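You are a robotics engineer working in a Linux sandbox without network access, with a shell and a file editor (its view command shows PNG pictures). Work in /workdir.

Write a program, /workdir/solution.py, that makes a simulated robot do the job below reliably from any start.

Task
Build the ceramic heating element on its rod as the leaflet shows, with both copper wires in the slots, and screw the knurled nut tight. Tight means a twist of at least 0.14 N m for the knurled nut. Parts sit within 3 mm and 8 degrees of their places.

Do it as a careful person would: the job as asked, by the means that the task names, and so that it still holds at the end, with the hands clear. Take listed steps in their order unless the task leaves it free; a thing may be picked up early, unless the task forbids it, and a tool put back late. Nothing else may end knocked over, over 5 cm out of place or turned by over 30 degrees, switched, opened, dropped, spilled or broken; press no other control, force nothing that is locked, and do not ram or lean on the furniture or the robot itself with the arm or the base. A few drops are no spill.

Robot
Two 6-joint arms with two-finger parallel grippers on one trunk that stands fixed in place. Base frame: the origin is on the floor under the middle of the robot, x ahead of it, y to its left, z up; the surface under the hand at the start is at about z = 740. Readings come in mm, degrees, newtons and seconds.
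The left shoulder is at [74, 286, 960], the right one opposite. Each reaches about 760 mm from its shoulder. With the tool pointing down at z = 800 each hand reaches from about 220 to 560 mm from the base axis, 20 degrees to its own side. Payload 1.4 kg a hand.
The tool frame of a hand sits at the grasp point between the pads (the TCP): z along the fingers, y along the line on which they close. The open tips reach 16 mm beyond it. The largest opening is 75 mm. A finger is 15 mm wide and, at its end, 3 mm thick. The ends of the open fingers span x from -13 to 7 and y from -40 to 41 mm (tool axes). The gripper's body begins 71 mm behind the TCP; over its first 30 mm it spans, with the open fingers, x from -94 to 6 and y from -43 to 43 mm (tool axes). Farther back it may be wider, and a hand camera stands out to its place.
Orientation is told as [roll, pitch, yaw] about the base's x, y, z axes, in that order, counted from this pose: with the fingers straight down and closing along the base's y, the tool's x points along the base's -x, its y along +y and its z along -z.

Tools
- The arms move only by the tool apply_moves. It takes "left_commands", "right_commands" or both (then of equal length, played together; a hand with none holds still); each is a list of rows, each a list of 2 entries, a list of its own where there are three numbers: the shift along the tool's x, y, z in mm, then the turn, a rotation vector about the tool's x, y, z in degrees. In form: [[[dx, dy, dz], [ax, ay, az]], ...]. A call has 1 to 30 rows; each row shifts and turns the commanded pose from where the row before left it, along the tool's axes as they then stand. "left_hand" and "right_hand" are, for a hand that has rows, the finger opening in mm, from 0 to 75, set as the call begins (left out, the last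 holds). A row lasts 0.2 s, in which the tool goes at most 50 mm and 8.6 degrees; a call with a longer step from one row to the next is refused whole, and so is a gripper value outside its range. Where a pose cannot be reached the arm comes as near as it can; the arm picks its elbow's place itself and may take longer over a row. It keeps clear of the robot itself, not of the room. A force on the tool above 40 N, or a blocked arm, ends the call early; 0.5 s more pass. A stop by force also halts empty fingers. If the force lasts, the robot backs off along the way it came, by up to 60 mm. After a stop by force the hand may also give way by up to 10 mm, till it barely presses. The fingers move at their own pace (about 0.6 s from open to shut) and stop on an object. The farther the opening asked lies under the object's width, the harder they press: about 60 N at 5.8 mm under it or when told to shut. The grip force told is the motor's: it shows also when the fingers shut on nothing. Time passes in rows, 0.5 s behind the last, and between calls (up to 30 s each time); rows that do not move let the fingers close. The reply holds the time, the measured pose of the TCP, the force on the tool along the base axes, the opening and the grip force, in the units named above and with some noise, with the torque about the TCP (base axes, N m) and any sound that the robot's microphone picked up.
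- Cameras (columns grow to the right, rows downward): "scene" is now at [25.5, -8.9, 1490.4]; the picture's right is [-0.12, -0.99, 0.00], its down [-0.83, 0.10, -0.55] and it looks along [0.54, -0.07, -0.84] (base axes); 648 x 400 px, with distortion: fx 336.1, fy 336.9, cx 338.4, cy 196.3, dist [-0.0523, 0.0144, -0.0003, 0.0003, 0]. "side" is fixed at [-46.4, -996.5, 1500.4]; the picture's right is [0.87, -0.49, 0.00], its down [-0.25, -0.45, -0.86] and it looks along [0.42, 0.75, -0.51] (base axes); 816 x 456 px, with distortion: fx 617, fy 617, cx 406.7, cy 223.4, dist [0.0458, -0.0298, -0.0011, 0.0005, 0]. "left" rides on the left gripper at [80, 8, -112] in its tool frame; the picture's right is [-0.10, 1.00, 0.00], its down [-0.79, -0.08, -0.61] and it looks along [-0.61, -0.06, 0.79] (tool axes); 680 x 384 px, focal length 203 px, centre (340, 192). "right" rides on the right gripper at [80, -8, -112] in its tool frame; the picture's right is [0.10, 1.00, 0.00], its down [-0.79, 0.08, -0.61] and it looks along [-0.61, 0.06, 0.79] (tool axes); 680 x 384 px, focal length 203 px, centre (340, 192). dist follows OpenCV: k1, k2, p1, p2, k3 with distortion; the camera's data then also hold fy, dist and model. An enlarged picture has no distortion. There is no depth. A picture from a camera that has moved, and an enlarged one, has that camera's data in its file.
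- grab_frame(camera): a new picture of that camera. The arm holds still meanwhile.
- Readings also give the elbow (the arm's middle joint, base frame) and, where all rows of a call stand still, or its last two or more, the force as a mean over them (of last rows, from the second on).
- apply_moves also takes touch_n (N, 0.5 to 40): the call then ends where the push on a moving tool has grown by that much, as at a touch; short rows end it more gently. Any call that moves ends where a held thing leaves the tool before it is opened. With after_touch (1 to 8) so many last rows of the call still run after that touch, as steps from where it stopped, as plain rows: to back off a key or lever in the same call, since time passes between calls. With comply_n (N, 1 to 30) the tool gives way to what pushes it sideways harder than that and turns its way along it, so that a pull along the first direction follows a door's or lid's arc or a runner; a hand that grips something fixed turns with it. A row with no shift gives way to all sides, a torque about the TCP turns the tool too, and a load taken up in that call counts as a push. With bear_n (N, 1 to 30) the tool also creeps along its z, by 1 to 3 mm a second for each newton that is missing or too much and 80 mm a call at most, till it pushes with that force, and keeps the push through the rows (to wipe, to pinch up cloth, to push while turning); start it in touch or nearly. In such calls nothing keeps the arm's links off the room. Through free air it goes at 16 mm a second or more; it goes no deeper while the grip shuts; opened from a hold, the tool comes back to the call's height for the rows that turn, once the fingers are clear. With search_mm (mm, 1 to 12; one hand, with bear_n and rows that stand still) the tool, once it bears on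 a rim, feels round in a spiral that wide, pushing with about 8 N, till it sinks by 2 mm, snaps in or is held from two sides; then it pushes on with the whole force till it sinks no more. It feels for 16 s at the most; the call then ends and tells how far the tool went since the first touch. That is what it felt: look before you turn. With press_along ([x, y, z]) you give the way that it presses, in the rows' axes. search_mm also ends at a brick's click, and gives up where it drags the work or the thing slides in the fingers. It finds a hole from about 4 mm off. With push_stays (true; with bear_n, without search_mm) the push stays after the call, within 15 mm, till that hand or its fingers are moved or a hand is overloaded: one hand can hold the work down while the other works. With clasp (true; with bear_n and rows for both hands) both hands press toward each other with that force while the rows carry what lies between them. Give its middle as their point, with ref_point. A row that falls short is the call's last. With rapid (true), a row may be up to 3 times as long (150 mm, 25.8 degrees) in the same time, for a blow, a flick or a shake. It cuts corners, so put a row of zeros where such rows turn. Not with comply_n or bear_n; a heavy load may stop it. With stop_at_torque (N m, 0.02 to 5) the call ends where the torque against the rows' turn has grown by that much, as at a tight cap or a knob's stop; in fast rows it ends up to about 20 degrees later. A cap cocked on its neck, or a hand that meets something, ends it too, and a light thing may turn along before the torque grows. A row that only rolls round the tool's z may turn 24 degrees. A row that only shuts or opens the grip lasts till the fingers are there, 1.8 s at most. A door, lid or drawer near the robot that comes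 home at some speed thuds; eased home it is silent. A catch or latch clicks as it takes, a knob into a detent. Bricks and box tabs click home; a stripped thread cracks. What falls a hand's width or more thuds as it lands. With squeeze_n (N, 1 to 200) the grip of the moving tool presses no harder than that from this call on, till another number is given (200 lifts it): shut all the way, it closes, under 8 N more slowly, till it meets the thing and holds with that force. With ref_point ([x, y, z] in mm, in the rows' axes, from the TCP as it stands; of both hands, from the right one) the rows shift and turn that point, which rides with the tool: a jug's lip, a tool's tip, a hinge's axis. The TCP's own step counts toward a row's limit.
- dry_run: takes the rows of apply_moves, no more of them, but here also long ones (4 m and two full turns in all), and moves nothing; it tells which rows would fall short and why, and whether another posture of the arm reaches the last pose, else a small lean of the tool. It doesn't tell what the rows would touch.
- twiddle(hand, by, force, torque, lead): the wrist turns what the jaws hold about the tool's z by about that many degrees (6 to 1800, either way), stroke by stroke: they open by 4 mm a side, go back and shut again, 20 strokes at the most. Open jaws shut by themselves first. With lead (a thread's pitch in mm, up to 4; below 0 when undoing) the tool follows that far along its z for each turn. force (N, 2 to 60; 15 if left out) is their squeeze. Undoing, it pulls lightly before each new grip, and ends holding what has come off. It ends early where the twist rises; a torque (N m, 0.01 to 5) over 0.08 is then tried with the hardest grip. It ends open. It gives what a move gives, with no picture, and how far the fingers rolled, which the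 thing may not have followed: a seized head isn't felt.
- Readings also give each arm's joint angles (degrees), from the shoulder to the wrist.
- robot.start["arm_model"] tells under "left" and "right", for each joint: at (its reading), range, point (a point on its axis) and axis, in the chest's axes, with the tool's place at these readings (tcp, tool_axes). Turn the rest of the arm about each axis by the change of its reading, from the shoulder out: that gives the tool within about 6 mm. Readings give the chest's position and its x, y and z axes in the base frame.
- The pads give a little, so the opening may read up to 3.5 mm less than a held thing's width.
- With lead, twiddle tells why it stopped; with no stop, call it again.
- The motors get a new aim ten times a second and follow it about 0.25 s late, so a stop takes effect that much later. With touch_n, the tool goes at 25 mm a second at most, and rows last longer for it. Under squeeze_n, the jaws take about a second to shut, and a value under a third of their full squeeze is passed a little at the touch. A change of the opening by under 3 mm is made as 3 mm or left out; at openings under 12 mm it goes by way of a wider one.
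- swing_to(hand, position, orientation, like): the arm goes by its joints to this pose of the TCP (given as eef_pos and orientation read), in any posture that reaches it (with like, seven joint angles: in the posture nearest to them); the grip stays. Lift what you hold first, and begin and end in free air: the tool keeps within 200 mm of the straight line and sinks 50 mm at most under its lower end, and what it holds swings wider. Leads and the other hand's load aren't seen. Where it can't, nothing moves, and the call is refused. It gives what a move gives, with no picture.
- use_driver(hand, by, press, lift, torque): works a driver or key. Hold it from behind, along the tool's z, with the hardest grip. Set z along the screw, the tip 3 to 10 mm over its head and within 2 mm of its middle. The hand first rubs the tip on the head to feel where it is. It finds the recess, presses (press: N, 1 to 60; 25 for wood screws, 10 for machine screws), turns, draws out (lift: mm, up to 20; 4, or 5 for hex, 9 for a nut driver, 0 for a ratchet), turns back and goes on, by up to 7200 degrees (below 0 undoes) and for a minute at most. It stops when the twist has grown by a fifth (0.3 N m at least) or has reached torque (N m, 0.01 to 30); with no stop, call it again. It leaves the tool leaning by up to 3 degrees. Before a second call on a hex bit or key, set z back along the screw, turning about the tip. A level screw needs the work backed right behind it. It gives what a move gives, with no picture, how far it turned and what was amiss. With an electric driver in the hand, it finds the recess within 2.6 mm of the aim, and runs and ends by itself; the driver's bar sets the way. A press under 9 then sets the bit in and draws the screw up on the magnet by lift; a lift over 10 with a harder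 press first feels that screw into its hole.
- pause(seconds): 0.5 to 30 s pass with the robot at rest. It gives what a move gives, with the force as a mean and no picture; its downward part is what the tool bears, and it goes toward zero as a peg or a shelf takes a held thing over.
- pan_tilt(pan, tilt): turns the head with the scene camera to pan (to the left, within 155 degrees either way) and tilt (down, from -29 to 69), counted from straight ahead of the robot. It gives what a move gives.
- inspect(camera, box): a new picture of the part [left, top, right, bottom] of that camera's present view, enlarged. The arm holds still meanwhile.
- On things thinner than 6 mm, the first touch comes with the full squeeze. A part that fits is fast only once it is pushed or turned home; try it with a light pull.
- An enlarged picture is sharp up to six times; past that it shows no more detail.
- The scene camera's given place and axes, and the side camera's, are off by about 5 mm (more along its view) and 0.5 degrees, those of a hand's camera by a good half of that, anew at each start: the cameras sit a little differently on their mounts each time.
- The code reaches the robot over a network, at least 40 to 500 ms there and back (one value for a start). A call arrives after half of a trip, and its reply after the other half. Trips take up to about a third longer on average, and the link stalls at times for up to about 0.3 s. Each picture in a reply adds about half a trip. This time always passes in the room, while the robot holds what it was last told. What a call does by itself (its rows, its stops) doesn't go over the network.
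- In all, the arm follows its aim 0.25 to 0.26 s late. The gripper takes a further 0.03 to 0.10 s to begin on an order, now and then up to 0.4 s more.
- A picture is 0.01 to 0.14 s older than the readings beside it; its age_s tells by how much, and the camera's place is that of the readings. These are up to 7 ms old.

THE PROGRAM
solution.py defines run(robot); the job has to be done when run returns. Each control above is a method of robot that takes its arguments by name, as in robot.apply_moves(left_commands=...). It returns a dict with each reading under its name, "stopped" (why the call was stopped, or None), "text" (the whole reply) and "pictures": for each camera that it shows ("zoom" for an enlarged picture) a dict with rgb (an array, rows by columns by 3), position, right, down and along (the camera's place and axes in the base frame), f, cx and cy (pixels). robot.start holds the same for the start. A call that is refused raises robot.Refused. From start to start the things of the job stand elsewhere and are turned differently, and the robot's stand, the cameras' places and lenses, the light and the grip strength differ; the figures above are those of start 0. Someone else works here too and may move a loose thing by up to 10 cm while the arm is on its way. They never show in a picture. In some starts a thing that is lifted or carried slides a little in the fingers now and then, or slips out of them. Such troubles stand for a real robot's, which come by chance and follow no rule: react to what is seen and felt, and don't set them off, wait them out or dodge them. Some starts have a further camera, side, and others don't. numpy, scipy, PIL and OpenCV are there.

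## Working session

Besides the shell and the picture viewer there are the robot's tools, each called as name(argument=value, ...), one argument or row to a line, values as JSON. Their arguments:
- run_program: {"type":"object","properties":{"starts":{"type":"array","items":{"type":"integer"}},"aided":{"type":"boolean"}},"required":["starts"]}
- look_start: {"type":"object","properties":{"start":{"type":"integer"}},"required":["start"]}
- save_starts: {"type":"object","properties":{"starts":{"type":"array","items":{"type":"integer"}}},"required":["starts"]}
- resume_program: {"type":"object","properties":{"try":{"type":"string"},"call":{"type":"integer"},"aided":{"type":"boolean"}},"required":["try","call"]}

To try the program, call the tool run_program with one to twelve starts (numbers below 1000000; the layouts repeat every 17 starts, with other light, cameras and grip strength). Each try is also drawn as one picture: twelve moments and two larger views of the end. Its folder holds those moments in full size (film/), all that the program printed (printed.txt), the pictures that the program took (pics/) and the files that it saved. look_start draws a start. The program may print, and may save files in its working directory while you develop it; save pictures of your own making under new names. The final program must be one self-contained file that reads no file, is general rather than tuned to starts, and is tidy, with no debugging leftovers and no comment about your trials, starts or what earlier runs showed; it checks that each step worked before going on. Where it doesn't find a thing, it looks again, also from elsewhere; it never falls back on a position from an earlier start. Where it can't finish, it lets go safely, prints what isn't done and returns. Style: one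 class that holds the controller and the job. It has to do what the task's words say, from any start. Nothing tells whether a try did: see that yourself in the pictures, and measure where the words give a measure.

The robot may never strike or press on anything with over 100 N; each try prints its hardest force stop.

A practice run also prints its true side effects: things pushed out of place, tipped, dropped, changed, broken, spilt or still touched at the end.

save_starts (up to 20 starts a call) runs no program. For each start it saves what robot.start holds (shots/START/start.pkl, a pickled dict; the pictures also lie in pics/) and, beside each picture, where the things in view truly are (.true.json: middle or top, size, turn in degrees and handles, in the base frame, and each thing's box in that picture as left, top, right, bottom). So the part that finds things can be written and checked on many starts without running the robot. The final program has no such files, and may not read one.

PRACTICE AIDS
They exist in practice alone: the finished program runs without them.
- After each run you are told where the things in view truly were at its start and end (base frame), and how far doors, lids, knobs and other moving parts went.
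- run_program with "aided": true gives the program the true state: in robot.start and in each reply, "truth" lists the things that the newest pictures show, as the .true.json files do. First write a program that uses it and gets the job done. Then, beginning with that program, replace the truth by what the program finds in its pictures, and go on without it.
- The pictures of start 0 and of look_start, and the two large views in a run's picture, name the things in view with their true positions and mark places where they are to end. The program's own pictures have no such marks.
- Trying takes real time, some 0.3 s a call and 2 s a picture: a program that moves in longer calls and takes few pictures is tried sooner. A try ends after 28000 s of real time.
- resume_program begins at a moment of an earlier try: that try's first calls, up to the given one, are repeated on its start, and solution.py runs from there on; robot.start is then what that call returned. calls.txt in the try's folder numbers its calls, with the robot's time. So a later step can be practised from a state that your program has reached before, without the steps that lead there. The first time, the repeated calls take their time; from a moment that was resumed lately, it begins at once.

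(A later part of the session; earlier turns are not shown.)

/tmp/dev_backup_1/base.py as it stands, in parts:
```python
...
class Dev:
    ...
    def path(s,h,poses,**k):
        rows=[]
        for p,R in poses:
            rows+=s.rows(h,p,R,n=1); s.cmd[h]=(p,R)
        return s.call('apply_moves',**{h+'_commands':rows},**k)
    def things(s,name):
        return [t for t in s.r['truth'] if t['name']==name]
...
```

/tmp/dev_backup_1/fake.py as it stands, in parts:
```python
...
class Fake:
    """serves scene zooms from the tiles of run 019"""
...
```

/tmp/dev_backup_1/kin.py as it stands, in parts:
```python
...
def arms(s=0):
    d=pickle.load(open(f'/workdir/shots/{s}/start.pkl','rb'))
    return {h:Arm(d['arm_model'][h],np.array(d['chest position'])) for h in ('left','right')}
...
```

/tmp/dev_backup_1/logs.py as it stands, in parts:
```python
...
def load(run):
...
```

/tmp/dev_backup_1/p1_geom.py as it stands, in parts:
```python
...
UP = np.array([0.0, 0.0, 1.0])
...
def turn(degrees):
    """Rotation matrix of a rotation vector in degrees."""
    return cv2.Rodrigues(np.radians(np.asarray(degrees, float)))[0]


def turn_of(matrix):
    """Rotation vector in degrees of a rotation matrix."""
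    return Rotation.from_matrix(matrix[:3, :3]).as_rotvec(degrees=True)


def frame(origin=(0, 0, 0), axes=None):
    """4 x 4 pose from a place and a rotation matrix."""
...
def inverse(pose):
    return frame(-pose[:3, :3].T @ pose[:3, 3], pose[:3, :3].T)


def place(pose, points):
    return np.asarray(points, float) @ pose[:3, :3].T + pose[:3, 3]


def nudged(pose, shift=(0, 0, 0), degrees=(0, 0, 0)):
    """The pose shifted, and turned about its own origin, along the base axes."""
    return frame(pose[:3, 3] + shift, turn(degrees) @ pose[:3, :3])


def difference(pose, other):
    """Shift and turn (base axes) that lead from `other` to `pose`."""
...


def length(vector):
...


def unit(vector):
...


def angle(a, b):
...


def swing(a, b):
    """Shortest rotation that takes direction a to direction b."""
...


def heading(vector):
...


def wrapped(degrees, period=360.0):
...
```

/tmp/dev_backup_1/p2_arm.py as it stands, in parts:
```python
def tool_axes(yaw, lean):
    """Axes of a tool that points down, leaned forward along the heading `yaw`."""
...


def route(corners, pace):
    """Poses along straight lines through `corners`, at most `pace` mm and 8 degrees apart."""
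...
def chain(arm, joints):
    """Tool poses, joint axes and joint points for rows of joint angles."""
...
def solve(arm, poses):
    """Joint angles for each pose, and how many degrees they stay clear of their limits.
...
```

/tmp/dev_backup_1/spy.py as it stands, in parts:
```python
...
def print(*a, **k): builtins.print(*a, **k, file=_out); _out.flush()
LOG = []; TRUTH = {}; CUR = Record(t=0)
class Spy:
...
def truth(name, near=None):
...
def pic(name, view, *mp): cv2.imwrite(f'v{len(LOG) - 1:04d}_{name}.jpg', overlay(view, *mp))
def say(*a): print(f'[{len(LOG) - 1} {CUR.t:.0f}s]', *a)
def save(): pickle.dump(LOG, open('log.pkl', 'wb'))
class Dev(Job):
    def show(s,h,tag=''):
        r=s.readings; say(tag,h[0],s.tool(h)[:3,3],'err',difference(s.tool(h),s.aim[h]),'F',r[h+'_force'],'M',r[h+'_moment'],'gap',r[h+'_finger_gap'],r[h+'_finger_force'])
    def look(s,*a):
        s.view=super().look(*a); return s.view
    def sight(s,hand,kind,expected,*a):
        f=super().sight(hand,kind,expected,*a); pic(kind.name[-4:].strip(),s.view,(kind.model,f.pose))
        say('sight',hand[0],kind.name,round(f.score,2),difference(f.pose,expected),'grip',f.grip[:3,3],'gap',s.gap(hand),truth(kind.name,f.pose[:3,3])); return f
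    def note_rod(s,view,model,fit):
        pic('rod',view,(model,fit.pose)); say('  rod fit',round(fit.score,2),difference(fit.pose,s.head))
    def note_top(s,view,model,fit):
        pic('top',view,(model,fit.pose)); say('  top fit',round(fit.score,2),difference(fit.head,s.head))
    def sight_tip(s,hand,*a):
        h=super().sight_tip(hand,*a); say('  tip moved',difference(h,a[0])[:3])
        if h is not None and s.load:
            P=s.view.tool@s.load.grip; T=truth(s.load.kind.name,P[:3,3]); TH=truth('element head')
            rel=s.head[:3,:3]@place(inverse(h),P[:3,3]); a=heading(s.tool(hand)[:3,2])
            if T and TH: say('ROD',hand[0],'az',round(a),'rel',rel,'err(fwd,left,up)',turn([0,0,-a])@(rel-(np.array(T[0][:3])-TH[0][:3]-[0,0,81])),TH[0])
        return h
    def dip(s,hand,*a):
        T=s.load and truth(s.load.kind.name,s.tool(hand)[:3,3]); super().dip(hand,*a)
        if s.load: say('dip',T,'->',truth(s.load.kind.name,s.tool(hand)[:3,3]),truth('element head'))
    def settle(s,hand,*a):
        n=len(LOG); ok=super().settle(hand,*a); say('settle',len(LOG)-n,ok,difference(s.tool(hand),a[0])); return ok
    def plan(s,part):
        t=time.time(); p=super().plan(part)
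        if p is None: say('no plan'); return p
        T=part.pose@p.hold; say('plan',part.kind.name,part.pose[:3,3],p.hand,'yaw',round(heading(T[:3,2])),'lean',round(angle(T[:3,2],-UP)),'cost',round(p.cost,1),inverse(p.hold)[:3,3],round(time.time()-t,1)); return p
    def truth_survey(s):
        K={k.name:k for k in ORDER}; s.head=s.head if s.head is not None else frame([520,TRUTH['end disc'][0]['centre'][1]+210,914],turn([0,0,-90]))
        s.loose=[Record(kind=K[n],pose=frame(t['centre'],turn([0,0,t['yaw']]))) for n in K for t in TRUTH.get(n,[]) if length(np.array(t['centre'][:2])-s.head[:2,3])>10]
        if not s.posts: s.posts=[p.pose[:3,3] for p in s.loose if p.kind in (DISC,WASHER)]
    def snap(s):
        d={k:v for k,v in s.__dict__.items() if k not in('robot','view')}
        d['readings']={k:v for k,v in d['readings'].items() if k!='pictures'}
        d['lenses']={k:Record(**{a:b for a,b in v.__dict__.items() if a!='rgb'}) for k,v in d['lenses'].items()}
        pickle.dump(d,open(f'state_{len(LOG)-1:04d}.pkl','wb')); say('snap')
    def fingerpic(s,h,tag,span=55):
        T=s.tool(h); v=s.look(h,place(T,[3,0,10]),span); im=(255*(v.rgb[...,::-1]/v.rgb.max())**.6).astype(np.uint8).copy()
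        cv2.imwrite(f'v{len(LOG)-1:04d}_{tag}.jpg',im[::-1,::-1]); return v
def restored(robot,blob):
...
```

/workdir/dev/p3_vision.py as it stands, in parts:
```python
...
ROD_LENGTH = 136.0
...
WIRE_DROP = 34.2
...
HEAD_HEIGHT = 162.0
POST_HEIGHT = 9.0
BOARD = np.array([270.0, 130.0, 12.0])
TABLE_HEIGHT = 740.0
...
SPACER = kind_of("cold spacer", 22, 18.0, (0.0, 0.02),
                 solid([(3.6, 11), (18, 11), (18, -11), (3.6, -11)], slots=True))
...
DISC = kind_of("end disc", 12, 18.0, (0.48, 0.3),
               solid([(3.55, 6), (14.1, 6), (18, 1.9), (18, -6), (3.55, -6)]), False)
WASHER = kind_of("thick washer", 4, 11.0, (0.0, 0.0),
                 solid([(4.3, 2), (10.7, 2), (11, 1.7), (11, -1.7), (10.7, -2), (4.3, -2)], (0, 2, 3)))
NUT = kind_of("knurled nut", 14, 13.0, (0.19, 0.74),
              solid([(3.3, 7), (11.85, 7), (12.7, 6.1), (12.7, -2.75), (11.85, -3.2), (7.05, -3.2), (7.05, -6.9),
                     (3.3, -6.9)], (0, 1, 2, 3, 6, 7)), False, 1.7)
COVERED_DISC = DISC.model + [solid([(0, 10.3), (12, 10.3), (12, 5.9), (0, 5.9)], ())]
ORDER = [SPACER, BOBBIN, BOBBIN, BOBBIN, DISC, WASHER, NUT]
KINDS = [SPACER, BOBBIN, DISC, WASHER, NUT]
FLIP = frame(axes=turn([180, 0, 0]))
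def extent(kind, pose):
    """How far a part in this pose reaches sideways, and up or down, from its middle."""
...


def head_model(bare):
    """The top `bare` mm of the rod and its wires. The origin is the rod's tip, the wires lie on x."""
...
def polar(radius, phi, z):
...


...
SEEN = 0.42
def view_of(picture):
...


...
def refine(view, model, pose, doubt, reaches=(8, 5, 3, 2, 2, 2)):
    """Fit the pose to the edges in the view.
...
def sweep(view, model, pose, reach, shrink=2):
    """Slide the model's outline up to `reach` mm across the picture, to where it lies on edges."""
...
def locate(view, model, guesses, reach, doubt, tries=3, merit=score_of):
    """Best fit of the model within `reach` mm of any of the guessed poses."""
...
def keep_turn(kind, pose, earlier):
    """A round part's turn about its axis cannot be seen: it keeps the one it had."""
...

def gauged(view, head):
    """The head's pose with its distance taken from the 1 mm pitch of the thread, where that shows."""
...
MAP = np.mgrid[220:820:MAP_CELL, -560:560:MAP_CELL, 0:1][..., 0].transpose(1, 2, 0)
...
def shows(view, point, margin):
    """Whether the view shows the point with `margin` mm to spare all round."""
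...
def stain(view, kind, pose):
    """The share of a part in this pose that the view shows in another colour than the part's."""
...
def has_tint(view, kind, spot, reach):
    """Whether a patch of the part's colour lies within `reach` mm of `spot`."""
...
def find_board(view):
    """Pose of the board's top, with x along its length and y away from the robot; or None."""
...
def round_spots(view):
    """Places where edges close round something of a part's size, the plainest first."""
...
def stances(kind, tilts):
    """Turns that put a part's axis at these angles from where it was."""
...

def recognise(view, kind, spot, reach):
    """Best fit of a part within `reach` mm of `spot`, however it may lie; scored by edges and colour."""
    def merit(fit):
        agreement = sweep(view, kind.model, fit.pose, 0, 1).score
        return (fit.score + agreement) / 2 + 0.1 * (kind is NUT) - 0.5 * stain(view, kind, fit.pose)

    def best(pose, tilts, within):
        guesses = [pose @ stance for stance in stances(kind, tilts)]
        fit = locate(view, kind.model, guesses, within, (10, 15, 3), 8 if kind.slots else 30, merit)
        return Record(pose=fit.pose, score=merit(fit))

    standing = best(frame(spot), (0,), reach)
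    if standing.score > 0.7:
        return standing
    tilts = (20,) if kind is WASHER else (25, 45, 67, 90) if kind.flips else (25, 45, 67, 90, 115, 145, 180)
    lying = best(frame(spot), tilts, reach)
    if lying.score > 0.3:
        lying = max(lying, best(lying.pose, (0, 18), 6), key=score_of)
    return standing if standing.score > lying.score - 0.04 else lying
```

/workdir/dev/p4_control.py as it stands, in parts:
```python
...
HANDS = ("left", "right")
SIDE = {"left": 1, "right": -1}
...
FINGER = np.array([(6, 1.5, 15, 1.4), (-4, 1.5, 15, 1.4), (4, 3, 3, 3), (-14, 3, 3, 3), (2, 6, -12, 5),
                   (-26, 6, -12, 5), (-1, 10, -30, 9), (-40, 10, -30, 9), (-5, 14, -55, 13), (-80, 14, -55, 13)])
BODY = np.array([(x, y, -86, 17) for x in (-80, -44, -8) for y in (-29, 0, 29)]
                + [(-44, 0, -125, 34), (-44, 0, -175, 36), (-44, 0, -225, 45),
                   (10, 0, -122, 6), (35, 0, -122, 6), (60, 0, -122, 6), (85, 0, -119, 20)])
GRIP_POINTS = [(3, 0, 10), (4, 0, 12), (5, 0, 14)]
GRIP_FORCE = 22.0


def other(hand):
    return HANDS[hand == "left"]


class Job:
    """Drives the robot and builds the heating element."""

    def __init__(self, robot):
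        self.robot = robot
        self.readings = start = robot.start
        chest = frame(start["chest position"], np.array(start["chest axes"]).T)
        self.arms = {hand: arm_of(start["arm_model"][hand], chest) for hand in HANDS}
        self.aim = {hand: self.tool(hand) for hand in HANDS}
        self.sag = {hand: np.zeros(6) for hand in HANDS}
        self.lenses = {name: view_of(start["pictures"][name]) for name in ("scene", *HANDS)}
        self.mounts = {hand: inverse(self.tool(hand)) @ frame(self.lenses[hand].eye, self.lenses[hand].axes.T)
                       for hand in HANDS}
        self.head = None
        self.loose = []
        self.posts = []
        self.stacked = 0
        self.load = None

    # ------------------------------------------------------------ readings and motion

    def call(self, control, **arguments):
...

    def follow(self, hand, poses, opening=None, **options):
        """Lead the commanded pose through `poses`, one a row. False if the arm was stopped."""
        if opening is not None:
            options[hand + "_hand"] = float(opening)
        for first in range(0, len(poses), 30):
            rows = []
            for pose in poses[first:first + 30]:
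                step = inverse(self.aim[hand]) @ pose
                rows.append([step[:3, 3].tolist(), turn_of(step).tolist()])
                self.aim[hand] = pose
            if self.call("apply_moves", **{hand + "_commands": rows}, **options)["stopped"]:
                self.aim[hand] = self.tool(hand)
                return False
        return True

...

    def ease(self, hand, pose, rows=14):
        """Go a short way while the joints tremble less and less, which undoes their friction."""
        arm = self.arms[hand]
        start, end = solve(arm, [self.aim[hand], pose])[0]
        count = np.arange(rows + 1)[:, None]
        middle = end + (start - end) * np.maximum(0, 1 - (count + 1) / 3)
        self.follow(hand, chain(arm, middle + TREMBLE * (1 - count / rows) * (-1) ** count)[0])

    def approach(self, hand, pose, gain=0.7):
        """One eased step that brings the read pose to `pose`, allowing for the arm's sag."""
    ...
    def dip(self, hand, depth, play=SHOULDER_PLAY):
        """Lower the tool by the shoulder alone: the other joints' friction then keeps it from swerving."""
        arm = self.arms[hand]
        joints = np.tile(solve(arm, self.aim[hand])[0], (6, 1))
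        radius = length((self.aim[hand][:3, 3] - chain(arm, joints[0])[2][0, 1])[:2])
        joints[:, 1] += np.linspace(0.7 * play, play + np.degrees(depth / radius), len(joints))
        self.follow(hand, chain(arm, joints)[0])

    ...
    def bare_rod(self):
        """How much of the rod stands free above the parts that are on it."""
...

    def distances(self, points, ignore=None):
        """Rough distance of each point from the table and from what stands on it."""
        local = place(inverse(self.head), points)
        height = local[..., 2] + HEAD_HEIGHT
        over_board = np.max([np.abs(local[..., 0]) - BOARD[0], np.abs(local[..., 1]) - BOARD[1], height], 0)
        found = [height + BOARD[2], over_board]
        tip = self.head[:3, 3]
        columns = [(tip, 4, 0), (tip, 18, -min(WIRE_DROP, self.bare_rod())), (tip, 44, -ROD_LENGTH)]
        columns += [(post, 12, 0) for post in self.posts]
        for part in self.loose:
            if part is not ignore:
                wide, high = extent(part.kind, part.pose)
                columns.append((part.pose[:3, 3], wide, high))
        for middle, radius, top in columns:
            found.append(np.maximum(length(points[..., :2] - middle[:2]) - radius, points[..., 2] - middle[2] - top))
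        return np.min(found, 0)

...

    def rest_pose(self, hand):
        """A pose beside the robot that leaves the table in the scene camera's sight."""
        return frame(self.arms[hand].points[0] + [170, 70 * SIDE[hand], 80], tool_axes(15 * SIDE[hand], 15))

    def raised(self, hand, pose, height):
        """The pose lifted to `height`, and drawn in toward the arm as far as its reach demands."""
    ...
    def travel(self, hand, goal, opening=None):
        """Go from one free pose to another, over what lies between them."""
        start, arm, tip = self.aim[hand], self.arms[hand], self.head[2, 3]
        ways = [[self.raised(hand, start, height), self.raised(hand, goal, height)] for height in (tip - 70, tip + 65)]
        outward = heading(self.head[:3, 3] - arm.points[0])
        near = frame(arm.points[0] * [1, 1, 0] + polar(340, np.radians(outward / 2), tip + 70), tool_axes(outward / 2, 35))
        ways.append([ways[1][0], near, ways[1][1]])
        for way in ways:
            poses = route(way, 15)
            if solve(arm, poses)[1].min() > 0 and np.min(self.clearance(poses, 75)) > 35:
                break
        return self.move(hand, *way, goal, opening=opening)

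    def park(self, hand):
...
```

```bash
cd /workdir; python3 - <<'EOF'
p='dev/p3_vision.py'; s=open(p).read()
old=s[s.index('def recognise('):]
s=s.replace(old,'''def likeness(view, kind, fit):
    """How well edges and colour bear out a fit: about 0.7 for the part itself, under 0.5 for other things."""
    agreement = sweep(view, kind.model, fit.pose, 0, 1).score
    return (fit.score + agreement) / 2 + 0.15 * (kind is NUT) - 0.5 * stain(view, kind, fit.pose)


def best_stance(view, kind, pose, tilts, reach):
    """Best fit of a part within `reach` mm of the pose, and tilted from it by one of `tilts`."""
    guesses, merit = [pose @ stance for stance in stances(kind, tilts)], partial(likeness, view, kind)
    fit = locate(view, kind.model, guesses, reach, (10, 15, 3), 8 if kind.slots else 30, merit)
    return Record(kind=kind, pose=fit.pose, score=merit(fit))


def recognise(view, kind, spot, reach):
    """Best fit of a part within `reach` mm of `spot`, however it may lie."""
    standing = best_stance(view, kind, frame(spot), (0,), reach)
    if standing.score > 0.7:
        return standing
    tilts = (20,) if kind is WASHER else (25, 45, 67, 90) if kind.flips else (25, 45, 67, 90, 115, 145, 180)
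    lying = best_stance(view, kind, frame(spot), tilts, reach)
    if lying.score > 0.3:
        lying = max(lying, best_stance(view, kind, lying.pose, (0, 18), 6), key=score_of)
    return standing if standing.score > lying.score - 0.04 else lying
''')
open(p,'w').write(s)

p='dev/p4_control.py'; s=open(p).read()
s=s.replace('''GRIP_FORCE = 22.0

''','''NUT_HOLD = frame(NUT.waist * UP, tool_axes(0, 46)) @ frame(-np.array(GRIP_POINTS[0]))
NUT_STROKE = 96.0
TIGHT_TWIST = 0.28  # N m: twice what the task asks for, as the reading includes some friction
REGRASP_COST = 7.0
ATTEMPTS = 9

''')
s=s.replace('''def other(hand):
    return HANDS[hand == "left"]
''','''def other(hand):
    return HANDS[hand == "left"]


def above(tool, height):
    """The tool drawn upward in the plane of its fingers."""
    return nudged(tool, height * unit(UP - tool[2, 1] * tool[:3, 1]))


def spin(degrees):
    return frame(axes=turn([0, 0, degrees]))


def rows_for(poses):
    """The steps from each pose to the next, as the robot takes them."""
    steps = [inverse(start) @ end for start, end in zip(poses, poses[1:])]
    return [[step[:3, 3].tolist(), turn_of(step).tolist()] for step in steps]
''')
s=s.replace('''        self.loose = []
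        self.posts = []
        self.stacked = 0
        self.load = None
''','''        self.loose = []
        self.posts = []
        self.failed_grasps = []
        self.load = None
        self.stacked = 0
        self.tight = False
''')
old=s[s.index('    def follow('):s.index('    def ease(')]
s=s.replace(old,'''    def outward(self, hand, point):
        """Heading from the hand's shoulder to a point."""
        return heading(point - self.arms[hand].points[0])

    def follow(self, hand, poses, opening=None, **options):
        """Lead the commanded pose through `poses`, one a row. Gives the reason if the arm was stopped."""
        if opening is not None:
            options[hand + "_hand"] = float(opening)
        for first in range(0, len(poses), 30):
            leg = [self.aim[hand], *poses[first:first + 30]]
            stopped = self.call("apply_moves", **{hand + "_commands": rows_for(leg)}, **options)["stopped"]
            self.aim[hand] = self.tool(hand) if stopped else leg[-1]
            if stopped:
                return stopped
        return None

    def lead(self, hand, poses, **options):
        """Like `follow`, where a stop is a setback."""
        stopped = self.follow(hand, poses, **options)
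        if stopped:
            raise RuntimeError(stopped)

    def move(self, hand, *poses, pace=35.0, **options):
        """Go along straight lines through `poses`, at `pace` mm a row."""
        self.lead(hand, route([self.aim[hand], *poses], pace), **options)

    def can_reach(self, hand, *poses):
        rows = rows_for([self.aim[hand], *poses])
        return "short" not in self.call("dry_run", **{hand + "_commands": rows})["text"]

''')
s=s.replace("self.follow(hand, chain(arm, middle","self.lead(hand, chain(arm, middle").replace("self.follow(hand, chain(arm, joints)[0])","self.lead(hand, chain(arm, joints)[0])")
old=s[s.index('    def distances('):s.index('    def rest_pose(')]
s=s.replace(old,'''    def columns(self, ignore):
        """What stands on the table, as upright cylinders: the middle of each one's top, and its radius."""
        tip = self.head[:3, 3]
        found = [(tip, 4), (tip - UP * min(WIRE_DROP, self.bare_rod()), 18), (tip - UP * ROD_LENGTH, 44)]
        found += [(post, 12) for post in self.posts]
        for part in self.loose:
            if part is not ignore:
                wide, high = extent(part.kind, part.pose)
                found.append((part.pose[:3, 3] + high * UP, wide))
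        return found

    def distances(self, points, ignore=None):
        """Rough distance of each point from the table and from what stands on it."""
        local = place(inverse(self.head), points)
        height = local[..., 2] + HEAD_HEIGHT
        found = [height + BOARD[2], np.maximum((np.abs(local[..., :2]) - BOARD[:2]).max(-1), height)]
        for top, radius in self.columns(ignore):
            found.append(np.maximum(length(points[..., :2] - top[:2]) - radius, points[..., 2] - top[2]))
        return np.min(found, 0)

    def elbow_room(self, points):
        """How far each point stays within the space over the board; beyond it stand the leaflet and other things."""
        x, y, z = np.moveaxis(place(inverse(self.head), points) + [0, 0, HEAD_HEIGHT], -1, 0)
        return np.minimum(BOARD[0] + np.minimum(80 + 0.7 * z, 280) - np.abs(x), BOARD[1] + 50 + 0.5 * z - y)

    def clearance(self, poses, opening, ignore=None):
        """For each tool pose the room round the fingers' ends, round the rest of the gripper, and to the sides."""
        poses = np.reshape(poses, (-1, 4, 4))
        fingers = [(FINGER + [0, opening / 2, 0, 0]) * [1, side, 1, 1] for side in (1, -1)]
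        balls = np.vstack([*fingers, BODY])
        points = balls[:, :3] @ poses[:, :3, :3].transpose(0, 2, 1) + poses[:, None, :3, 3]
        room, around = self.distances(points, ignore) - balls[:, 3], self.elbow_room(points) - balls[:, 3]
        return room[:, balls[:, 2] > 0].min(1), room[:, balls[:, 2] <= 0].min(1), around.min(1)

''')
s=s.replace("outward = heading(self.head[:3, 3] - arm.points[0])\n        near = frame(arm.points[0] * [1, 1, 0] + polar(340, np.radians(outward / 2), tip + 70), tool_axes(outward / 2, 35))",
 "yaw = self.outward(hand, self.head[:3, 3]) / 2\n        near = frame(arm.points[0] * [1, 1, 0] + polar(340, np.radians(yaw), tip + 70), tool_axes(yaw, 35))")
s=s.replace("np.min(self.clearance(poses, 75)) > 35","np.min(self.clearance(poses, 75)[:2]) > 35")
s=s.replace("        return self.move(hand, *way, goal, opening=opening)","        self.move(hand, *way, goal, opening=opening)")
open(p,'w').write(s)
EOF
cat > dev/p5_survey.py <<'EOF'

    # ------------------------------------------------------------ finding the kit

    def face_table(self):
        """Take both hands out of the scene camera's way."""
        for hand in HANDS:
            self.park(hand)

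    def find_head(self):
        """The head stands in the middle of the kit's board, with its wires along the board."""
        self.face_table()
        for pan, tilt in ((0, 55), (0, 45), (20, 55), (-20, 55)):
            self.call("pan_tilt", pan=pan, tilt=tilt)
            self.lenses["scene"] = view_of(self.call("grab_frame", camera="scene")["pictures"]["scene"])
            board = find_board(self.look("scene", MAP.mean((0, 1)) + UP * TABLE_HEIGHT, 800))
            if board is not None:
                self.head = nudged(board, UP * HEAD_HEIGHT)
                return
        raise RuntimeError("the kit's board is not in sight")

    def survey(self, wanted):
        """Find the loose parts. While the wanted kind does not show, look from other places too."""
        self.face_table()
        self.loose = []
        middle = self.head[:3, 3] - UP * HEAD_HEIGHT
        self.search("scene", self.look("scene", middle, 800))
        if not self.posts and not self.stacked:
            self.note_posts()
        for (back, aside), hand in product(((130, 190), (60, 110)), HANDS):
            if any(part.kind is wanted for part in self.loose):
                return
            self.park(other(hand))
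            spot = self.head[:3, 3] + [-back, aside * SIDE[hand], 70]
            self.travel(hand, frame(spot, tool_axes(heading(middle - spot) / 2, 10)), 75)
            self.search(hand, self.look(hand, middle, 2000))

    def missing(self, kind):
        """How many parts of this kind are neither on the rod nor known on the table."""
        return sum(due is kind for due in ORDER[self.stacked:]) - sum(part.kind is kind for part in self.loose)

    def is_taken(self, spot, margin):
        return any(length(part.pose[:2, 3] - spot[:2]) < part.kind.radius + margin for part in self.loose)

    def search(self, camera, overview):
        """Look closely at the overview's round spots until no part is missing."""
        views, doubtful = [], []
        margin = 6 if camera == "scene" else 25
        stack = place(self.head, np.outer(np.linspace(self.bare_rod(), HEAD_HEIGHT, 20), -UP))
        for spot in round_spots(overview):
            kinds = [kind for kind in KINDS if self.missing(kind) > 0]
            hidden = length(np.cross(stack - overview.eye, unit(spot - overview.eye))).min() < 16 + margin
            if hidden or not kinds or self.is_taken(spot, margin) or self.elbow_room(spot) < -10 - margin:
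                continue
            if not any(shows(view, spot, 42) for view in views):
                views.append(self.look(camera, spot, 180))
            view = next((view for view in views if shows(view, spot, 42)), views[-1])
            fits = [recognise(view, kind, spot, 24) for kind in kinds if has_tint(view, kind, spot, 20)]
            if fits:
                part = max(fits, key=score_of)
                self.note_fit(view, part, spot)
                part.pose = self.at_rest(part.kind, part.pose, view.eye)
                misses = sum(length(grasp[:3, 3] - part.pose[:3, 3]) < 30 for grasp in self.failed_grasps)
                part.score -= 0.2 * (misses > 1 and camera == "scene")
                if not self.is_taken(part.pose[:3, 3], margin):
                    (self.loose if part.score > 0.62 else doubtful).append(part)
        for part in sorted(doubtful, key=score_of, reverse=True):
            if part.score > 0.48 and self.missing(part.kind) > 0 and not self.is_taken(part.pose[:3, 3], margin):
                self.loose.append(part)

    def note_fit(self, *a): pass

    def at_rest(self, kind, pose, eye):
        """The pose moved along the line of sight until the part rests on the board, a post or the table."""
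        if kind.flips and pose[2, 2] < 0:
            pose = pose @ FLIP
        level = abs(pose[2, 2]) > np.cos(np.radians(13))
        if level:
            pose = frame(pose[:3, 3], swing(pose[:3, 2], UP * np.sign(pose[2, 2])) @ pose[:3, :3])
        sight, high = pose[:3, 3] - eye, extent(kind, pose)[1]
        on_table, on_board, on_post = (nudged(pose, sight * (TABLE_HEIGHT + ground + high - pose[2, 3]) / sight[2])
                                       for ground in (0, BOARD[2], BOARD[2] + POST_HEIGHT))
        beyond = (np.abs(place(inverse(self.head), on_board[:3, 3])[:2]) - BOARD[:2]).max()
        if beyond > (3 if level or abs(pose[2, 2]) < 0.2 else -15):
            return on_table
        return on_post if any(length(post[:2] - on_post[:2, 3]) < 8 for post in self.posts) else on_board

    def note_posts(self):
        """The disc and the washer wait on low posts."""
        for part in self.loose:
            if part.kind is DISC or part.kind is WASHER:
                sight = part.pose[:3, 3] - self.lenses["scene"].eye
                part.pose = nudged(part.pose, sight * POST_HEIGHT / sight[2])
                self.posts.append(part.pose[:3, 3])

    def is_on_rod(self, kind):
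        """Whether the scene camera shows the part in the next place on the rod."""
        self.face_table()
        seat = self.head @ frame(UP * (kind.height / 2 - self.bare_rod() + 4 * (kind is NUT)))
        view = self.look("scene", seat[:3, 3], 150)
        view.screens = [(partial(inside, head_model(self.bare_rod())[0]), self.head)]
        fit = best_stance(view, kind, seat, (0,), 22)
        offset = length(np.cross(fit.pose[:3, 3] - seat[:3, 3], unit(seat[:3, 3] - view.eye)))
        self.note_seat(view, fit, seat, offset)
        return fit.score > 0.45 and offset < 8.5 and fit.pose[2, 2] > 0.9

    def note_seat(self, *a): pass
EOF
cat > dev/p6_stack.py <<'EOF'

    # ------------------------------------------------------------ choosing a grasp

    def hover(self, head, kind, gap):
        """Pose of a part whose underside is `gap` mm above the rod's tip."""
        return head @ frame(UP * (gap + kind.height / 2))

    def threading_options(self, hand, kind, grips):
        """For each pose of the part in the tool: its best turn on the rod, and the cost of that."""
        holds = np.linalg.inv(np.reshape(grips, (-1, 4, 4)))
        facing = self.outward(hand, self.head[:3, 3]) + 30 * (kind is NUT)
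        yaws = np.degrees(np.arctan2(holds[:, 1, 2], holds[:, 0, 2])) + heading(self.head[:3, 0])
        turns = 180 * np.round((facing - yaws) / 180) if kind.slots else wrapped(facing - yaws)
        holds = np.array([spin(degrees) for degrees in turns]) @ holds
        room = np.min([solve(self.arms[hand], self.hover(self.head, kind, gap) @ holds)[1]
                       for gap in (30, -self.bare_rod())], 0)
        lean = np.degrees(np.arccos(np.clip(-holds[:, 2, 2], -1, 1)))
        roll = np.degrees(np.arcsin(np.clip(np.abs(holds[:, 2, 1]), 0, 1)))
        cost = np.maximum(0, 25 - room) / 8 + np.abs(lean - 46) / 8 + roll / 8
        if kind.slots:
            slant = np.abs(wrapped(yaws - heading(self.head[:3, 1]), 180))
            cost += np.interp(slant, [0, 20, 32, 50, 65, 90], [0.8, 0, 0, 2, 5, 20])
        fits = (room > 1) & (lean > 27) & (lean < 65) & (roll < 20) & (holds[:, 2, 0] < 0)
        return turns, np.where(fits, cost, np.inf)

    def free_spot(self, hand, ignore):
        """A place on the board that has room round it and suits the hand."""
        spots = place(self.head, [(x, y, -HEAD_HEIGHT) for x in range(-220, 221, 20) for y in range(-80, 81, 20)])
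        shoulder = self.arms[hand].points[0] * [1, 1, 0]
        lanes = spots[:, None] + unit(shoulder - spots * [1, 1, 0])[:, None] * np.array([[0], [60], [120]])
        room = np.min([length(lanes[..., :2] - top[:2]) - radius for top, radius in self.columns(ignore)], 0)
        room = (room + [0, 15, 15]).min(1)
        return spots[np.argmax(np.minimum(room, 75) - 0.15 * length(spots[:, :2] - shoulder[:2] - [430, 0]))]

    def resting_options(self, hand, kind, grips, ignore=None):
        """For each pose of the part in the tool: the best tool pose to set it down from, and its cost.

        Best is upright, with the slots across the arm's way; else on its side, with its top toward the arm.
        """
        spot = self.free_spot(hand, ignore)
        outward = self.outward(hand, spot)
        owners, poses, costs = [], [], []
        for number, grip in enumerate(grips):
            upright = np.degrees(np.arctan2(-grip[0, 2], -grip[2, 2]))
            for tilt, yaw in product((0, 90, 180, 270), outward + np.arange(-90, 91, 15)):
                lean = wrapped(upright + tilt)
                if not -52 < lean < 60:
                    continue
                axes = tool_axes(yaw, lean)
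                part = frame(axes=axes) @ grip
                if tilt % 180:
                    astray = abs(wrapped(heading(-part[:3, 2]) - outward, 180 if kind.flips else 360))
                    costs.append(10 + np.interp(astray, [30, 90, 180], [0, 6, 30]))
                else:
                    astray = kind.slots * abs(wrapped(heading(part[:3, 1]) - outward, 180))
                    costs.append(np.interp(astray, [25, 60, 90], [0, 2, 8]) + 40 * (tilt > 0 and not kind.flips))
                poses.append(frame(spot + UP * extent(kind, part)[1] - part[:3, 3], axes))
                owners.append(number)
        poses, owners = np.array(poses), np.array(owners)
        tips, body, _ = self.clearance(poses, 2 * kind.radius + 14, ignore)
        room = np.minimum(solve(self.arms[hand], poses)[1], solve(self.arms[hand], frame(45 * UP) @ poses)[1])
        costs = costs + np.maximum(0, 25 - room) / 8 + 50 * (room < 3)
        costs += np.maximum(0, 12 - body) / 2 + np.maximum(0, -tips)
        best = [np.argmin(np.where(owners == number, costs, np.inf)) for number in range(len(grips))]
        return poses[best], costs[best]

    def grasps(self, hand, part):
        """Tool poses that pinch the part across its axis without touching anything else, and their costs."""
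        kind, axis = part.kind, part.pose[:3, 2]
        middle = place(part.pose, kind.waist * UP)
        poses, costs = [], []
        for yaw, lean in product(self.outward(hand, middle) + np.arange(-90, 91, 6), (0, 12, 24, 34, 42, 46, 50, 55)):
            level = tool_axes(yaw, lean)
            across = np.cross(axis, level[:, 2])
            across = unit(across) * np.sign(across @ level[:, 1]) if length(across) > 0.15 else level[:, 1]
            if abs(across @ axis) < 0.05 and abs(across[2]) < 0.65:
                axes = np.c_[np.cross(across, level[:, 2]), across, level[:, 2]]
                poses += [frame(middle - axes @ point, axes) for point in GRIP_POINTS]
                costs += [2 * abs(across[2]) + shallow for shallow in (0.0, 0.5, 2.5)]
        poses, costs = np.array(poses), np.array(costs)
        tips, body, around = self.clearance(poses, 2 * kind.radius + 18, part)
        room = np.minimum(*(solve(self.arms[hand], [above(pose, rise) for pose in poses])[1] for rise in (0, 45)))
        sight = middle + ((poses @ self.mounts[hand])[:, None, :3, 3] - middle) * np.array([[0.3], [0.5], [0.7]])
        screened = np.maximum(0, 8 - self.distances(sight + 5 * UP, part).min(1))
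        costs += np.maximum(0, 25 - room) / 8 + np.maximum(0, 16 - body) / 3 + 2 * np.maximum(0, 2 - tips)
        costs += np.maximum(0, 20 - around) / 5 + screened / 3
        for failed in self.failed_grasps:
            costs += 4 * (length(poses[:, :3, 3] - failed[:3, 3]) < 30) * (poses[:, :3, 2] @ failed[:3, 2] > 0.95)
        usable = (tips > -1.5) & (body > 5) & (room > 4)
        return poses[usable], costs[usable]

    def plans(self, part):
        """Ways to take the part: `direct` ones lead on to the rod, the others to a better place to lie."""
        found = []
        grasps = {hand: self.grasps(hand, part) for hand in HANDS}
        for direct, (hand, (poses, costs)) in product((True, False), grasps.items()):
            if not len(poses) or not direct and any(plan.direct and plan.cost < REGRASP_COST for plan in found):
                continue
            for lie in [part.pose, part.pose @ FLIP][:1 + (direct and part.kind.flips)]:
                grips = np.linalg.inv(poses) @ lie
                after = (self.threading_options(hand, part.kind, grips)[1] if direct
                         else self.resting_options(hand, part.kind, grips, part)[1] + REGRASP_COST)
                found += [Record(part=part, hand=hand, lie=lie, tool=tool, cost=cost, direct=direct)
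                          for tool, cost in zip(poses, costs + after) if cost < 60]
        return found

    def choose_plan(self, kind):
        """The cheapest way to take a part of this kind that the arm can really follow."""
        plans = [plan for part in self.loose if part.kind is kind for plan in self.plans(part)]
        if not plans:
            raise RuntimeError(f"no {kind.name} that can be grasped is in sight")
        plan = min(plans, key=lambda option: option.cost)
        refused = []
        for plan in sorted(plans, key=lambda option: option.cost):
            if all(hand != plan.hand or length(difference(plan.tool, tool)) > 12 for hand, tool in refused):
                if self.can_reach(plan.hand, self.raised(plan.hand, plan.tool, self.head[2, 3]), plan.tool):
                    return plan
                refused.append((plan.hand, plan.tool))
        raise RuntimeError(f"the {kind.name} is out of reach")

    # ------------------------------------------------------------ picking and setting down

    def sight(self, hand, kind, expected, reach, span, doubt):
        """Find a part near its expected pose with a hand camera."""
        view = self.look(hand, expected[:3, 3], span)
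        fit = locate(view, kind.model, [expected], reach, doubt)
        fit.pose = keep_turn(kind, fit.pose, expected)
        fit.grip, fit.view = inverse(view.tool) @ fit.pose, view
        return fit

    def find(self, hand, kind, expected, *search):
        fit = self.sight(hand, kind, expected, *search)
        if fit.score < SEEN:
            raise RuntimeError(f"the {kind.name} is not where it was")
        return fit

    def pick(self, plan):
        """Take a part up, and check that it came along."""
        hand, kind, hold = plan.hand, plan.part.kind, inverse(plan.lie) @ plan.tool
        self.failed_grasps.append(plan.tool)
        self.park(other(hand))
        self.travel(hand, above(plan.tool, 45), 2 * kind.radius + 20)
        fit = self.find(hand, kind, plan.lie, 30, 95, (20, 5))
        self.move(hand, above(fit.pose @ hold, 36), above(fit.pose @ hold, 16), pace=12)
        self.approach(hand, above(fit.pose @ hold, 7))
        for _ in range(4):
            fit = self.find(hand, kind, fit.pose, 6, 55, (5, 2))
            error = difference(self.tool(hand), fit.pose @ hold)
            if length(error[:2]) < 2 and abs(error[2]) < 2:
                break
            self.settle(hand, fit.pose @ hold, 1.3, 1.4)
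        else:
            if length(error[:3]) > 6:
                raise RuntimeError(f"the hand does not get to the {kind.name}")
        self.fingers(hand, 0, squeeze_n=40 if kind is WASHER else 22)
        self.load = Record(hand=hand, kind=kind, grip=inverse(self.tool(hand)) @ fit.pose,
                           ground=fit.pose[2, 3] - plan.lie[2, 3])
        self.loose = [part for part in self.loose if part is not plan.part]
        self.move(hand, nudged(self.aim[hand], 55 * UP), pace=12)
        self.check_load()
        self.failed_grasps.pop()

    def holds_load(self):
        return self.load is not None and self.gap(self.load.hand) > 2 * self.load.kind.radius - 8

    def check_load(self):
        """Measure anew how the part sits in the fingers."""
        hand, kind = self.load.hand, self.load.kind
        if not self.holds_load():
            raise RuntimeError(f"the {kind.name} is not in the fingers")
        expected = self.tool(hand) @ self.load.grip
        fit = self.sight(hand, kind, expected, 8, 58, (5, 4, 0.1 if kind is WASHER else 3))
        if fit.score < SEEN + 0.1:
            pivoted = [nudged(expected, degrees=self.tool(hand)[:3, 1] * degrees) for degrees in range(-40, 41, 8)]
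            wider = locate(fit.view, kind.model, pivoted, 14, (8, 6), 8)
            if wider.score > fit.score + 0.05:
                fit = self.sight(hand, kind, keep_turn(kind, wider.pose, expected), 4, 58, (5, 4))
        if fit.score < SEEN:
            raise RuntimeError(f"the {kind.name} does not show in the fingers")
        self.load.grip = fit.grip

    def lower(self, hand, way, step):
        """Go down by `way` mm, or until the hand no longer follows. Tells whether it got there."""
        floor = self.tool(hand)[2, 3] - way
        while self.tool(hand)[2, 3] > floor + 2:
            before = self.tool(hand)[2, 3]
            drop = np.clip(before - floor, 5, step)
            self.move(hand, nudged(self.aim[hand], -drop * UP), pace=6)
            if before - self.tool(hand)[2, 3] < drop / 3:
                return False
        return True

    def release(self, hand, opening):
        self.fingers(hand, opening)
        self.load = None

    def set_down(self):
        """Put the held part on a free place of the board."""
        hand, kind = self.load.hand, self.load.kind
        tool = nudged(self.resting_options(hand, kind, [self.load.grip])[0][0], UP * self.load.ground)
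        self.travel(hand, nudged(tool, 45 * UP))
        self.move(hand, nudged(tool, 18 * UP), pace=10)
        self.lower(hand, self.tool(hand)[2, 3] - tool[2, 3] + 7, 6)
        self.move(hand, nudged(self.aim[hand], 2 * UP))
        self.release(hand, 2 * kind.radius + 14)
        self.move(hand, nudged(self.aim[hand], 55 * UP), pace=12)

    # ------------------------------------------------------------ threading

    def rod_view(self, hand, tip, shown, margin):
        """A picture of the top `shown` mm of the rod, in which the held part counts as a screen."""
        view = self.look(hand, tip - UP * shown / 2, shown + 2 * margin)
        view.screens = [(partial(inside, self.load.kind.model[0]), view.tool @ self.load.grip)]
        return view

    def sight_rod(self, hand, expected, reach):
        """Fit of the head's pose as the hand's camera has it, from the wires or else from the top part."""
        bare, doubt = self.bare_rod(), 4 if reach > 10 else 1
        view, model = self.rod_view(hand, expected[:3, 3], min(bare + 15, 120), reach + 3), head_model(bare)
        if len(model) == 1:
            return self.sight_top(view, expected, reach, doubt)
        rolls = (-4, -2, 0, 2, 4) if reach > 10 else (0,)
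        fit = locate(view, model, [nudged(expected, degrees=view.axes[2] * roll) for roll in rolls], reach, (20, doubt))
        guesses = [nudged(fit.pose, degrees=UP * yaw) for yaw in (doubt + 1) * np.linspace(-1.5, 1.5, 5)]
        fit = max((locate(view, model, [guess], 2.5 * doubt, (10, 3), 1) for guess in guesses), key=score_of)
        fit = refine(view, model, fit.pose, (20, 6), (3, 2, 2, 2))
        self.note_rod(view, model, fit)
        return fit

    def sight_top(self, view, head, reach, doubt):
        """Fit of the head's pose as it follows from the topmost wide part on the rod."""
        count = min(self.stacked, ORDER.index(WASHER))
        kind = ORDER[count - 1]
        depth = ROD_LENGTH - sum(part.height for part in ORDER[:count]) + kind.height / 2
        guesses = [head @ frame(-depth * UP) @ spin(yaw) for yaw in ((-7, 0, 7) if kind.slots else (0,))]
        model = kind.model if count == self.stacked else COVERED_DISC
        fit = locate(view, model, guesses, reach, (10, doubt + 2))
        self.note_rod(view, model, fit)
        fit.pose = frame(place(fit.pose, depth * UP), swing(head[:3, 2], fit.pose[:3, 2]) @ head[:3, :3])
        return fit

    def sight_tip(self, hand, head):
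        """The head's pose, made exact at the rod's tip from a close picture."""
        bare = self.bare_rod()
        view, model = self.rod_view(hand, head[:3, 3], min(bare, 40), 8), head_model(min(bare, 50))
        fit = locate(view, model, [head], 3, (3, 0.1, 0.1))
        self.note_rod(view, model, fit)
        if fit.score < 0.3:
            return head
        return gauged(view, fit.pose) if len(model) > 1 else fit.pose

    def note_rod(self, *a): pass

    def over_rod(self, head, gap):
        """The tool pose that holds the part's underside `gap` mm above the rod's tip."""
        turns, costs = self.threading_options(self.load.hand, self.load.kind, self.load.grip)
        if np.isinf(costs[0]):
            raise RuntimeError(f"the {self.load.kind.name} sits badly in the fingers")
        return self.hover(head, self.load.kind, gap) @ spin(turns[0]) @ inverse(self.load.grip)

    def underside(self, head):
        """Middle of the held part's underside, from the rod's tip."""
        pose = inverse(head) @ self.tool(self.load.hand) @ self.load.grip
        return place(pose, -UP * self.load.kind.height / 2)

    def thread(self):
        """Bring the held part's hole over the rod's tip and on to it. Gives the head's pose as seen."""
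        hand = self.load.hand
        self.travel(hand, self.over_rod(self.head, 30))
        for lift in (0, 12, 24):
            if lift:
                self.move(hand, self.over_rod(self.head, 30 + lift), pace=8)
            self.check_load()
            fit = self.sight_rod(hand, self.head, 24 + lift / 2)
            if fit.score > SEEN:
                break
        else:
            raise RuntimeError("the rod does not show")
        head = fit.pose
        for beyond in (0, 0, 2, -2, 4, -4):
            self.move(hand, self.over_rod(head, 19), pace=6)
            self.settle(hand, self.over_rod(head, 11), 1.8, 2.5)
            self.check_load()
            fit = self.sight_rod(hand, head, 5)
            head = self.sight_tip(hand, fit.pose if fit.score > SEEN else head)
            ahead = unit(self.tool(hand)[:3, 2] * [1, 1, 0])
            self.settle(hand, nudged(self.over_rod(head, 6), ahead * beyond), 0.6, 2.5)
            if self.enter(head):
                return head
            self.move(hand, nudged(self.aim[hand], 20 * UP), pace=6)
        raise RuntimeError(f"the {self.load.kind.name} does not go on the rod")

    def enter(self, head):
        """Dip the held part on to the rod. False if it meets the tip instead."""
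        hand, kind, before = self.load.hand, self.load.kind, self.load.grip
        for attempt in range(3):
            self.dip(hand, *((4, 0) if attempt else (self.underside(head)[2] + 7,)))
            if kind is NUT and attempt == 1:
                self.twist_load(-60)
            self.check_load()
            shift = difference(self.load.grip, before)
            if length(shift[:3]) > 3 or angle(self.load.grip[:3, 2], before[:3, 2]) > 7:
                return False
            if self.underside(head)[2] < -3.5 and (attempt or kind is not NUT):
                return length(self.underside(head)[:2]) < 6 + 4 * (kind is NUT)
        return False

    def twist_load(self, degrees):
        """Turn the held part about its own axis."""
        hand, part = self.load.hand, self.aim[self.load.hand] @ self.load.grip
        self.lead(hand, [pose @ inverse(self.load.grip) for pose in route([part, part @ spin(degrees)], 30)])

    def slide_home(self, head):
        """Lower the threaded part over the wires to just above its seat."""
        hand, kind = self.load.hand, self.load.kind
        if kind.slots:
            self.lower(hand, self.underside(head)[2] + WIRE_DROP - 6, 30)
            self.lower(hand, self.underside(head)[2] + WIRE_DROP + 10, 10)
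            for degrees in (7, -14, 21, -28, 0):
                if self.underside(head)[2] < -WIRE_DROP - 4:
                    break
                if not degrees:
                    raise RuntimeError(f"the {kind.name}'s slots do not meet the wires")
                self.twist_load(degrees)
        tool = inverse(head) @ self.tool(hand)
        fingertip = place(tool, [7, 0, 16])[2]
        to_seat = min(self.underside(head)[2], fingertip) + self.bare_rod() - 3
        to_palm = fingertip + 87 / -tool[2, 2] - 12
        self.lower(hand, min(to_seat, to_palm), 30)

    def withdraw(self, hand):
        """Draw the open fingers back from the rod."""
        back = -unit(self.tool(hand)[:3, 2] * [1, 1, 0])
        self.move(hand, nudged(self.aim[hand], 45 * back + 20 * UP), pace=15)

    def mount(self, kind):
        """Put a part of this kind on the rod, or else where it can be grasped better."""
        if not any(part.kind is kind for part in self.loose):
            self.survey(kind)
        plan = self.choose_plan(kind)
        self.pick(plan)
        if not plan.direct:
            self.set_down()
            return
        head = self.thread()
        if kind is not NUT:
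            self.slide_home(head)
        self.release(plan.hand, 2 * kind.radius + 25)
        self.withdraw(plan.hand)
EOF
cat > dev/p7_nut.py <<'EOF'

    # ------------------------------------------------------------ screwing the nut down

    def sight_nut(self, hand):
        """How far the open hand is from its place round the nut, and the gap that is left under the nut."""
        fit = self.find(hand, NUT, self.tool(hand) @ inverse(NUT_HOLD), 12, 70, (5, 3))
        seated = (NUT.height + DISC.height) / 2 + WASHER.height
        disc = locate(fit.view, COVERED_DISC, [fit.pose @ frame(-UP * (seated + 3))], 6, (5, 2))
        error = difference(fit.view.tool @ inverse(NUT_HOLD), fit.pose) * [1, 1, 1, 1, 1, 0]
        return Record(pose=fit.pose, error=error, gap=place(inverse(disc.pose), fit.pose[:3, 3])[2] - seated)

    def arc_to(self, hand, end):
        """Tool poses that swing the hand round the nut to `end`, a commanded pose of the nut."""
        return [pose @ NUT_HOLD for pose in route([self.aim[hand] @ inverse(NUT_HOLD), end], 30)]

    def twist(self, hand):
        return self.readings[hand + "_moment"][2]

    def feel_twist(self, hand, end, friction):
        """Turn the nut in small steps until it resists enough. Gives the twist that was reached."""
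        self.fingers(hand, 0, squeeze_n=50)
        start, most = self.aim[hand] @ inverse(NUT_HOLD), 0.0
        way = difference(end, start)
        for share in np.linspace(0, 1, 25)[1:]:
            self.lead(hand, [nudged(start, way[:3] * share, way[3:] * share) @ NUT_HOLD] * 2)
            most = max(most, self.twist(hand) - friction)
            if most > TIGHT_TWIST:
                break
        return most

    def tighten(self, attempt):
        """Screw the nut down stroke by stroke, letting go in between, until it is seated and tight."""
        tip = self.head[:3, 3]
        hand = sorted(HANDS, key=lambda side: length(tip - self.arms[side].points[0]))[attempt % 2]
        nut = frame(tip - 3 * UP) @ spin(self.outward(hand, tip) + NUT_STROKE / 2)
        self.park(other(hand))
        self.travel(hand, nudged(nut @ NUT_HOLD, 45 * UP), 46)
        nut = self.find(hand, NUT, nut, 24, 85, (20, 5)).pose
        self.move(hand, nudged(nut @ NUT_HOLD, 35 * UP), nudged(nut @ NUT_HOLD, 12 * UP), pace=10)
        self.settle(hand, nut @ NUT_HOLD, 2, 2)
        start = self.aim[hand] @ inverse(NUT_HOLD)
        end = start @ spin(-NUT_STROKE)
        self.lead(hand, self.arc_to(hand, end))
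        frictions, gaps, stopped, twist = [self.twist(hand)], [], None, 0.0
        for _ in range(60):
            seen = self.sight_nut(hand)
            gaps.append(seen.gap)
            if twist > TIGHT_TWIST and seen.gap < 2.2:
                self.tight = True
                self.withdraw(hand)
                return
            stalled = len(gaps) > 6 and gaps[-7] - gaps[-1] < 0.5
            if len(gaps) > 14 and gaps[-15] - gaps[-1] < 0.5:
                break
            if not stopped and twist < TIGHT_TWIST:
                end = nudged(end, -0.7 * seen.error[:3], -0.5 * seen.error[3:])
            start = self.return_to(hand, start)
            if stopped or stalled or seen.gap < 1.2:
                stopped, twist = None, self.feel_twist(hand, end, np.median(frictions))
            else:
                self.fingers(hand, 0, squeeze_n=20)
                stopped, twist = self.follow(hand, self.arc_to(hand, end), stop_at_torque=0.2), 0.0
                frictions.append(self.twist(hand))
            self.fingers(hand, 46)
        raise RuntimeError("the nut does not get tight")

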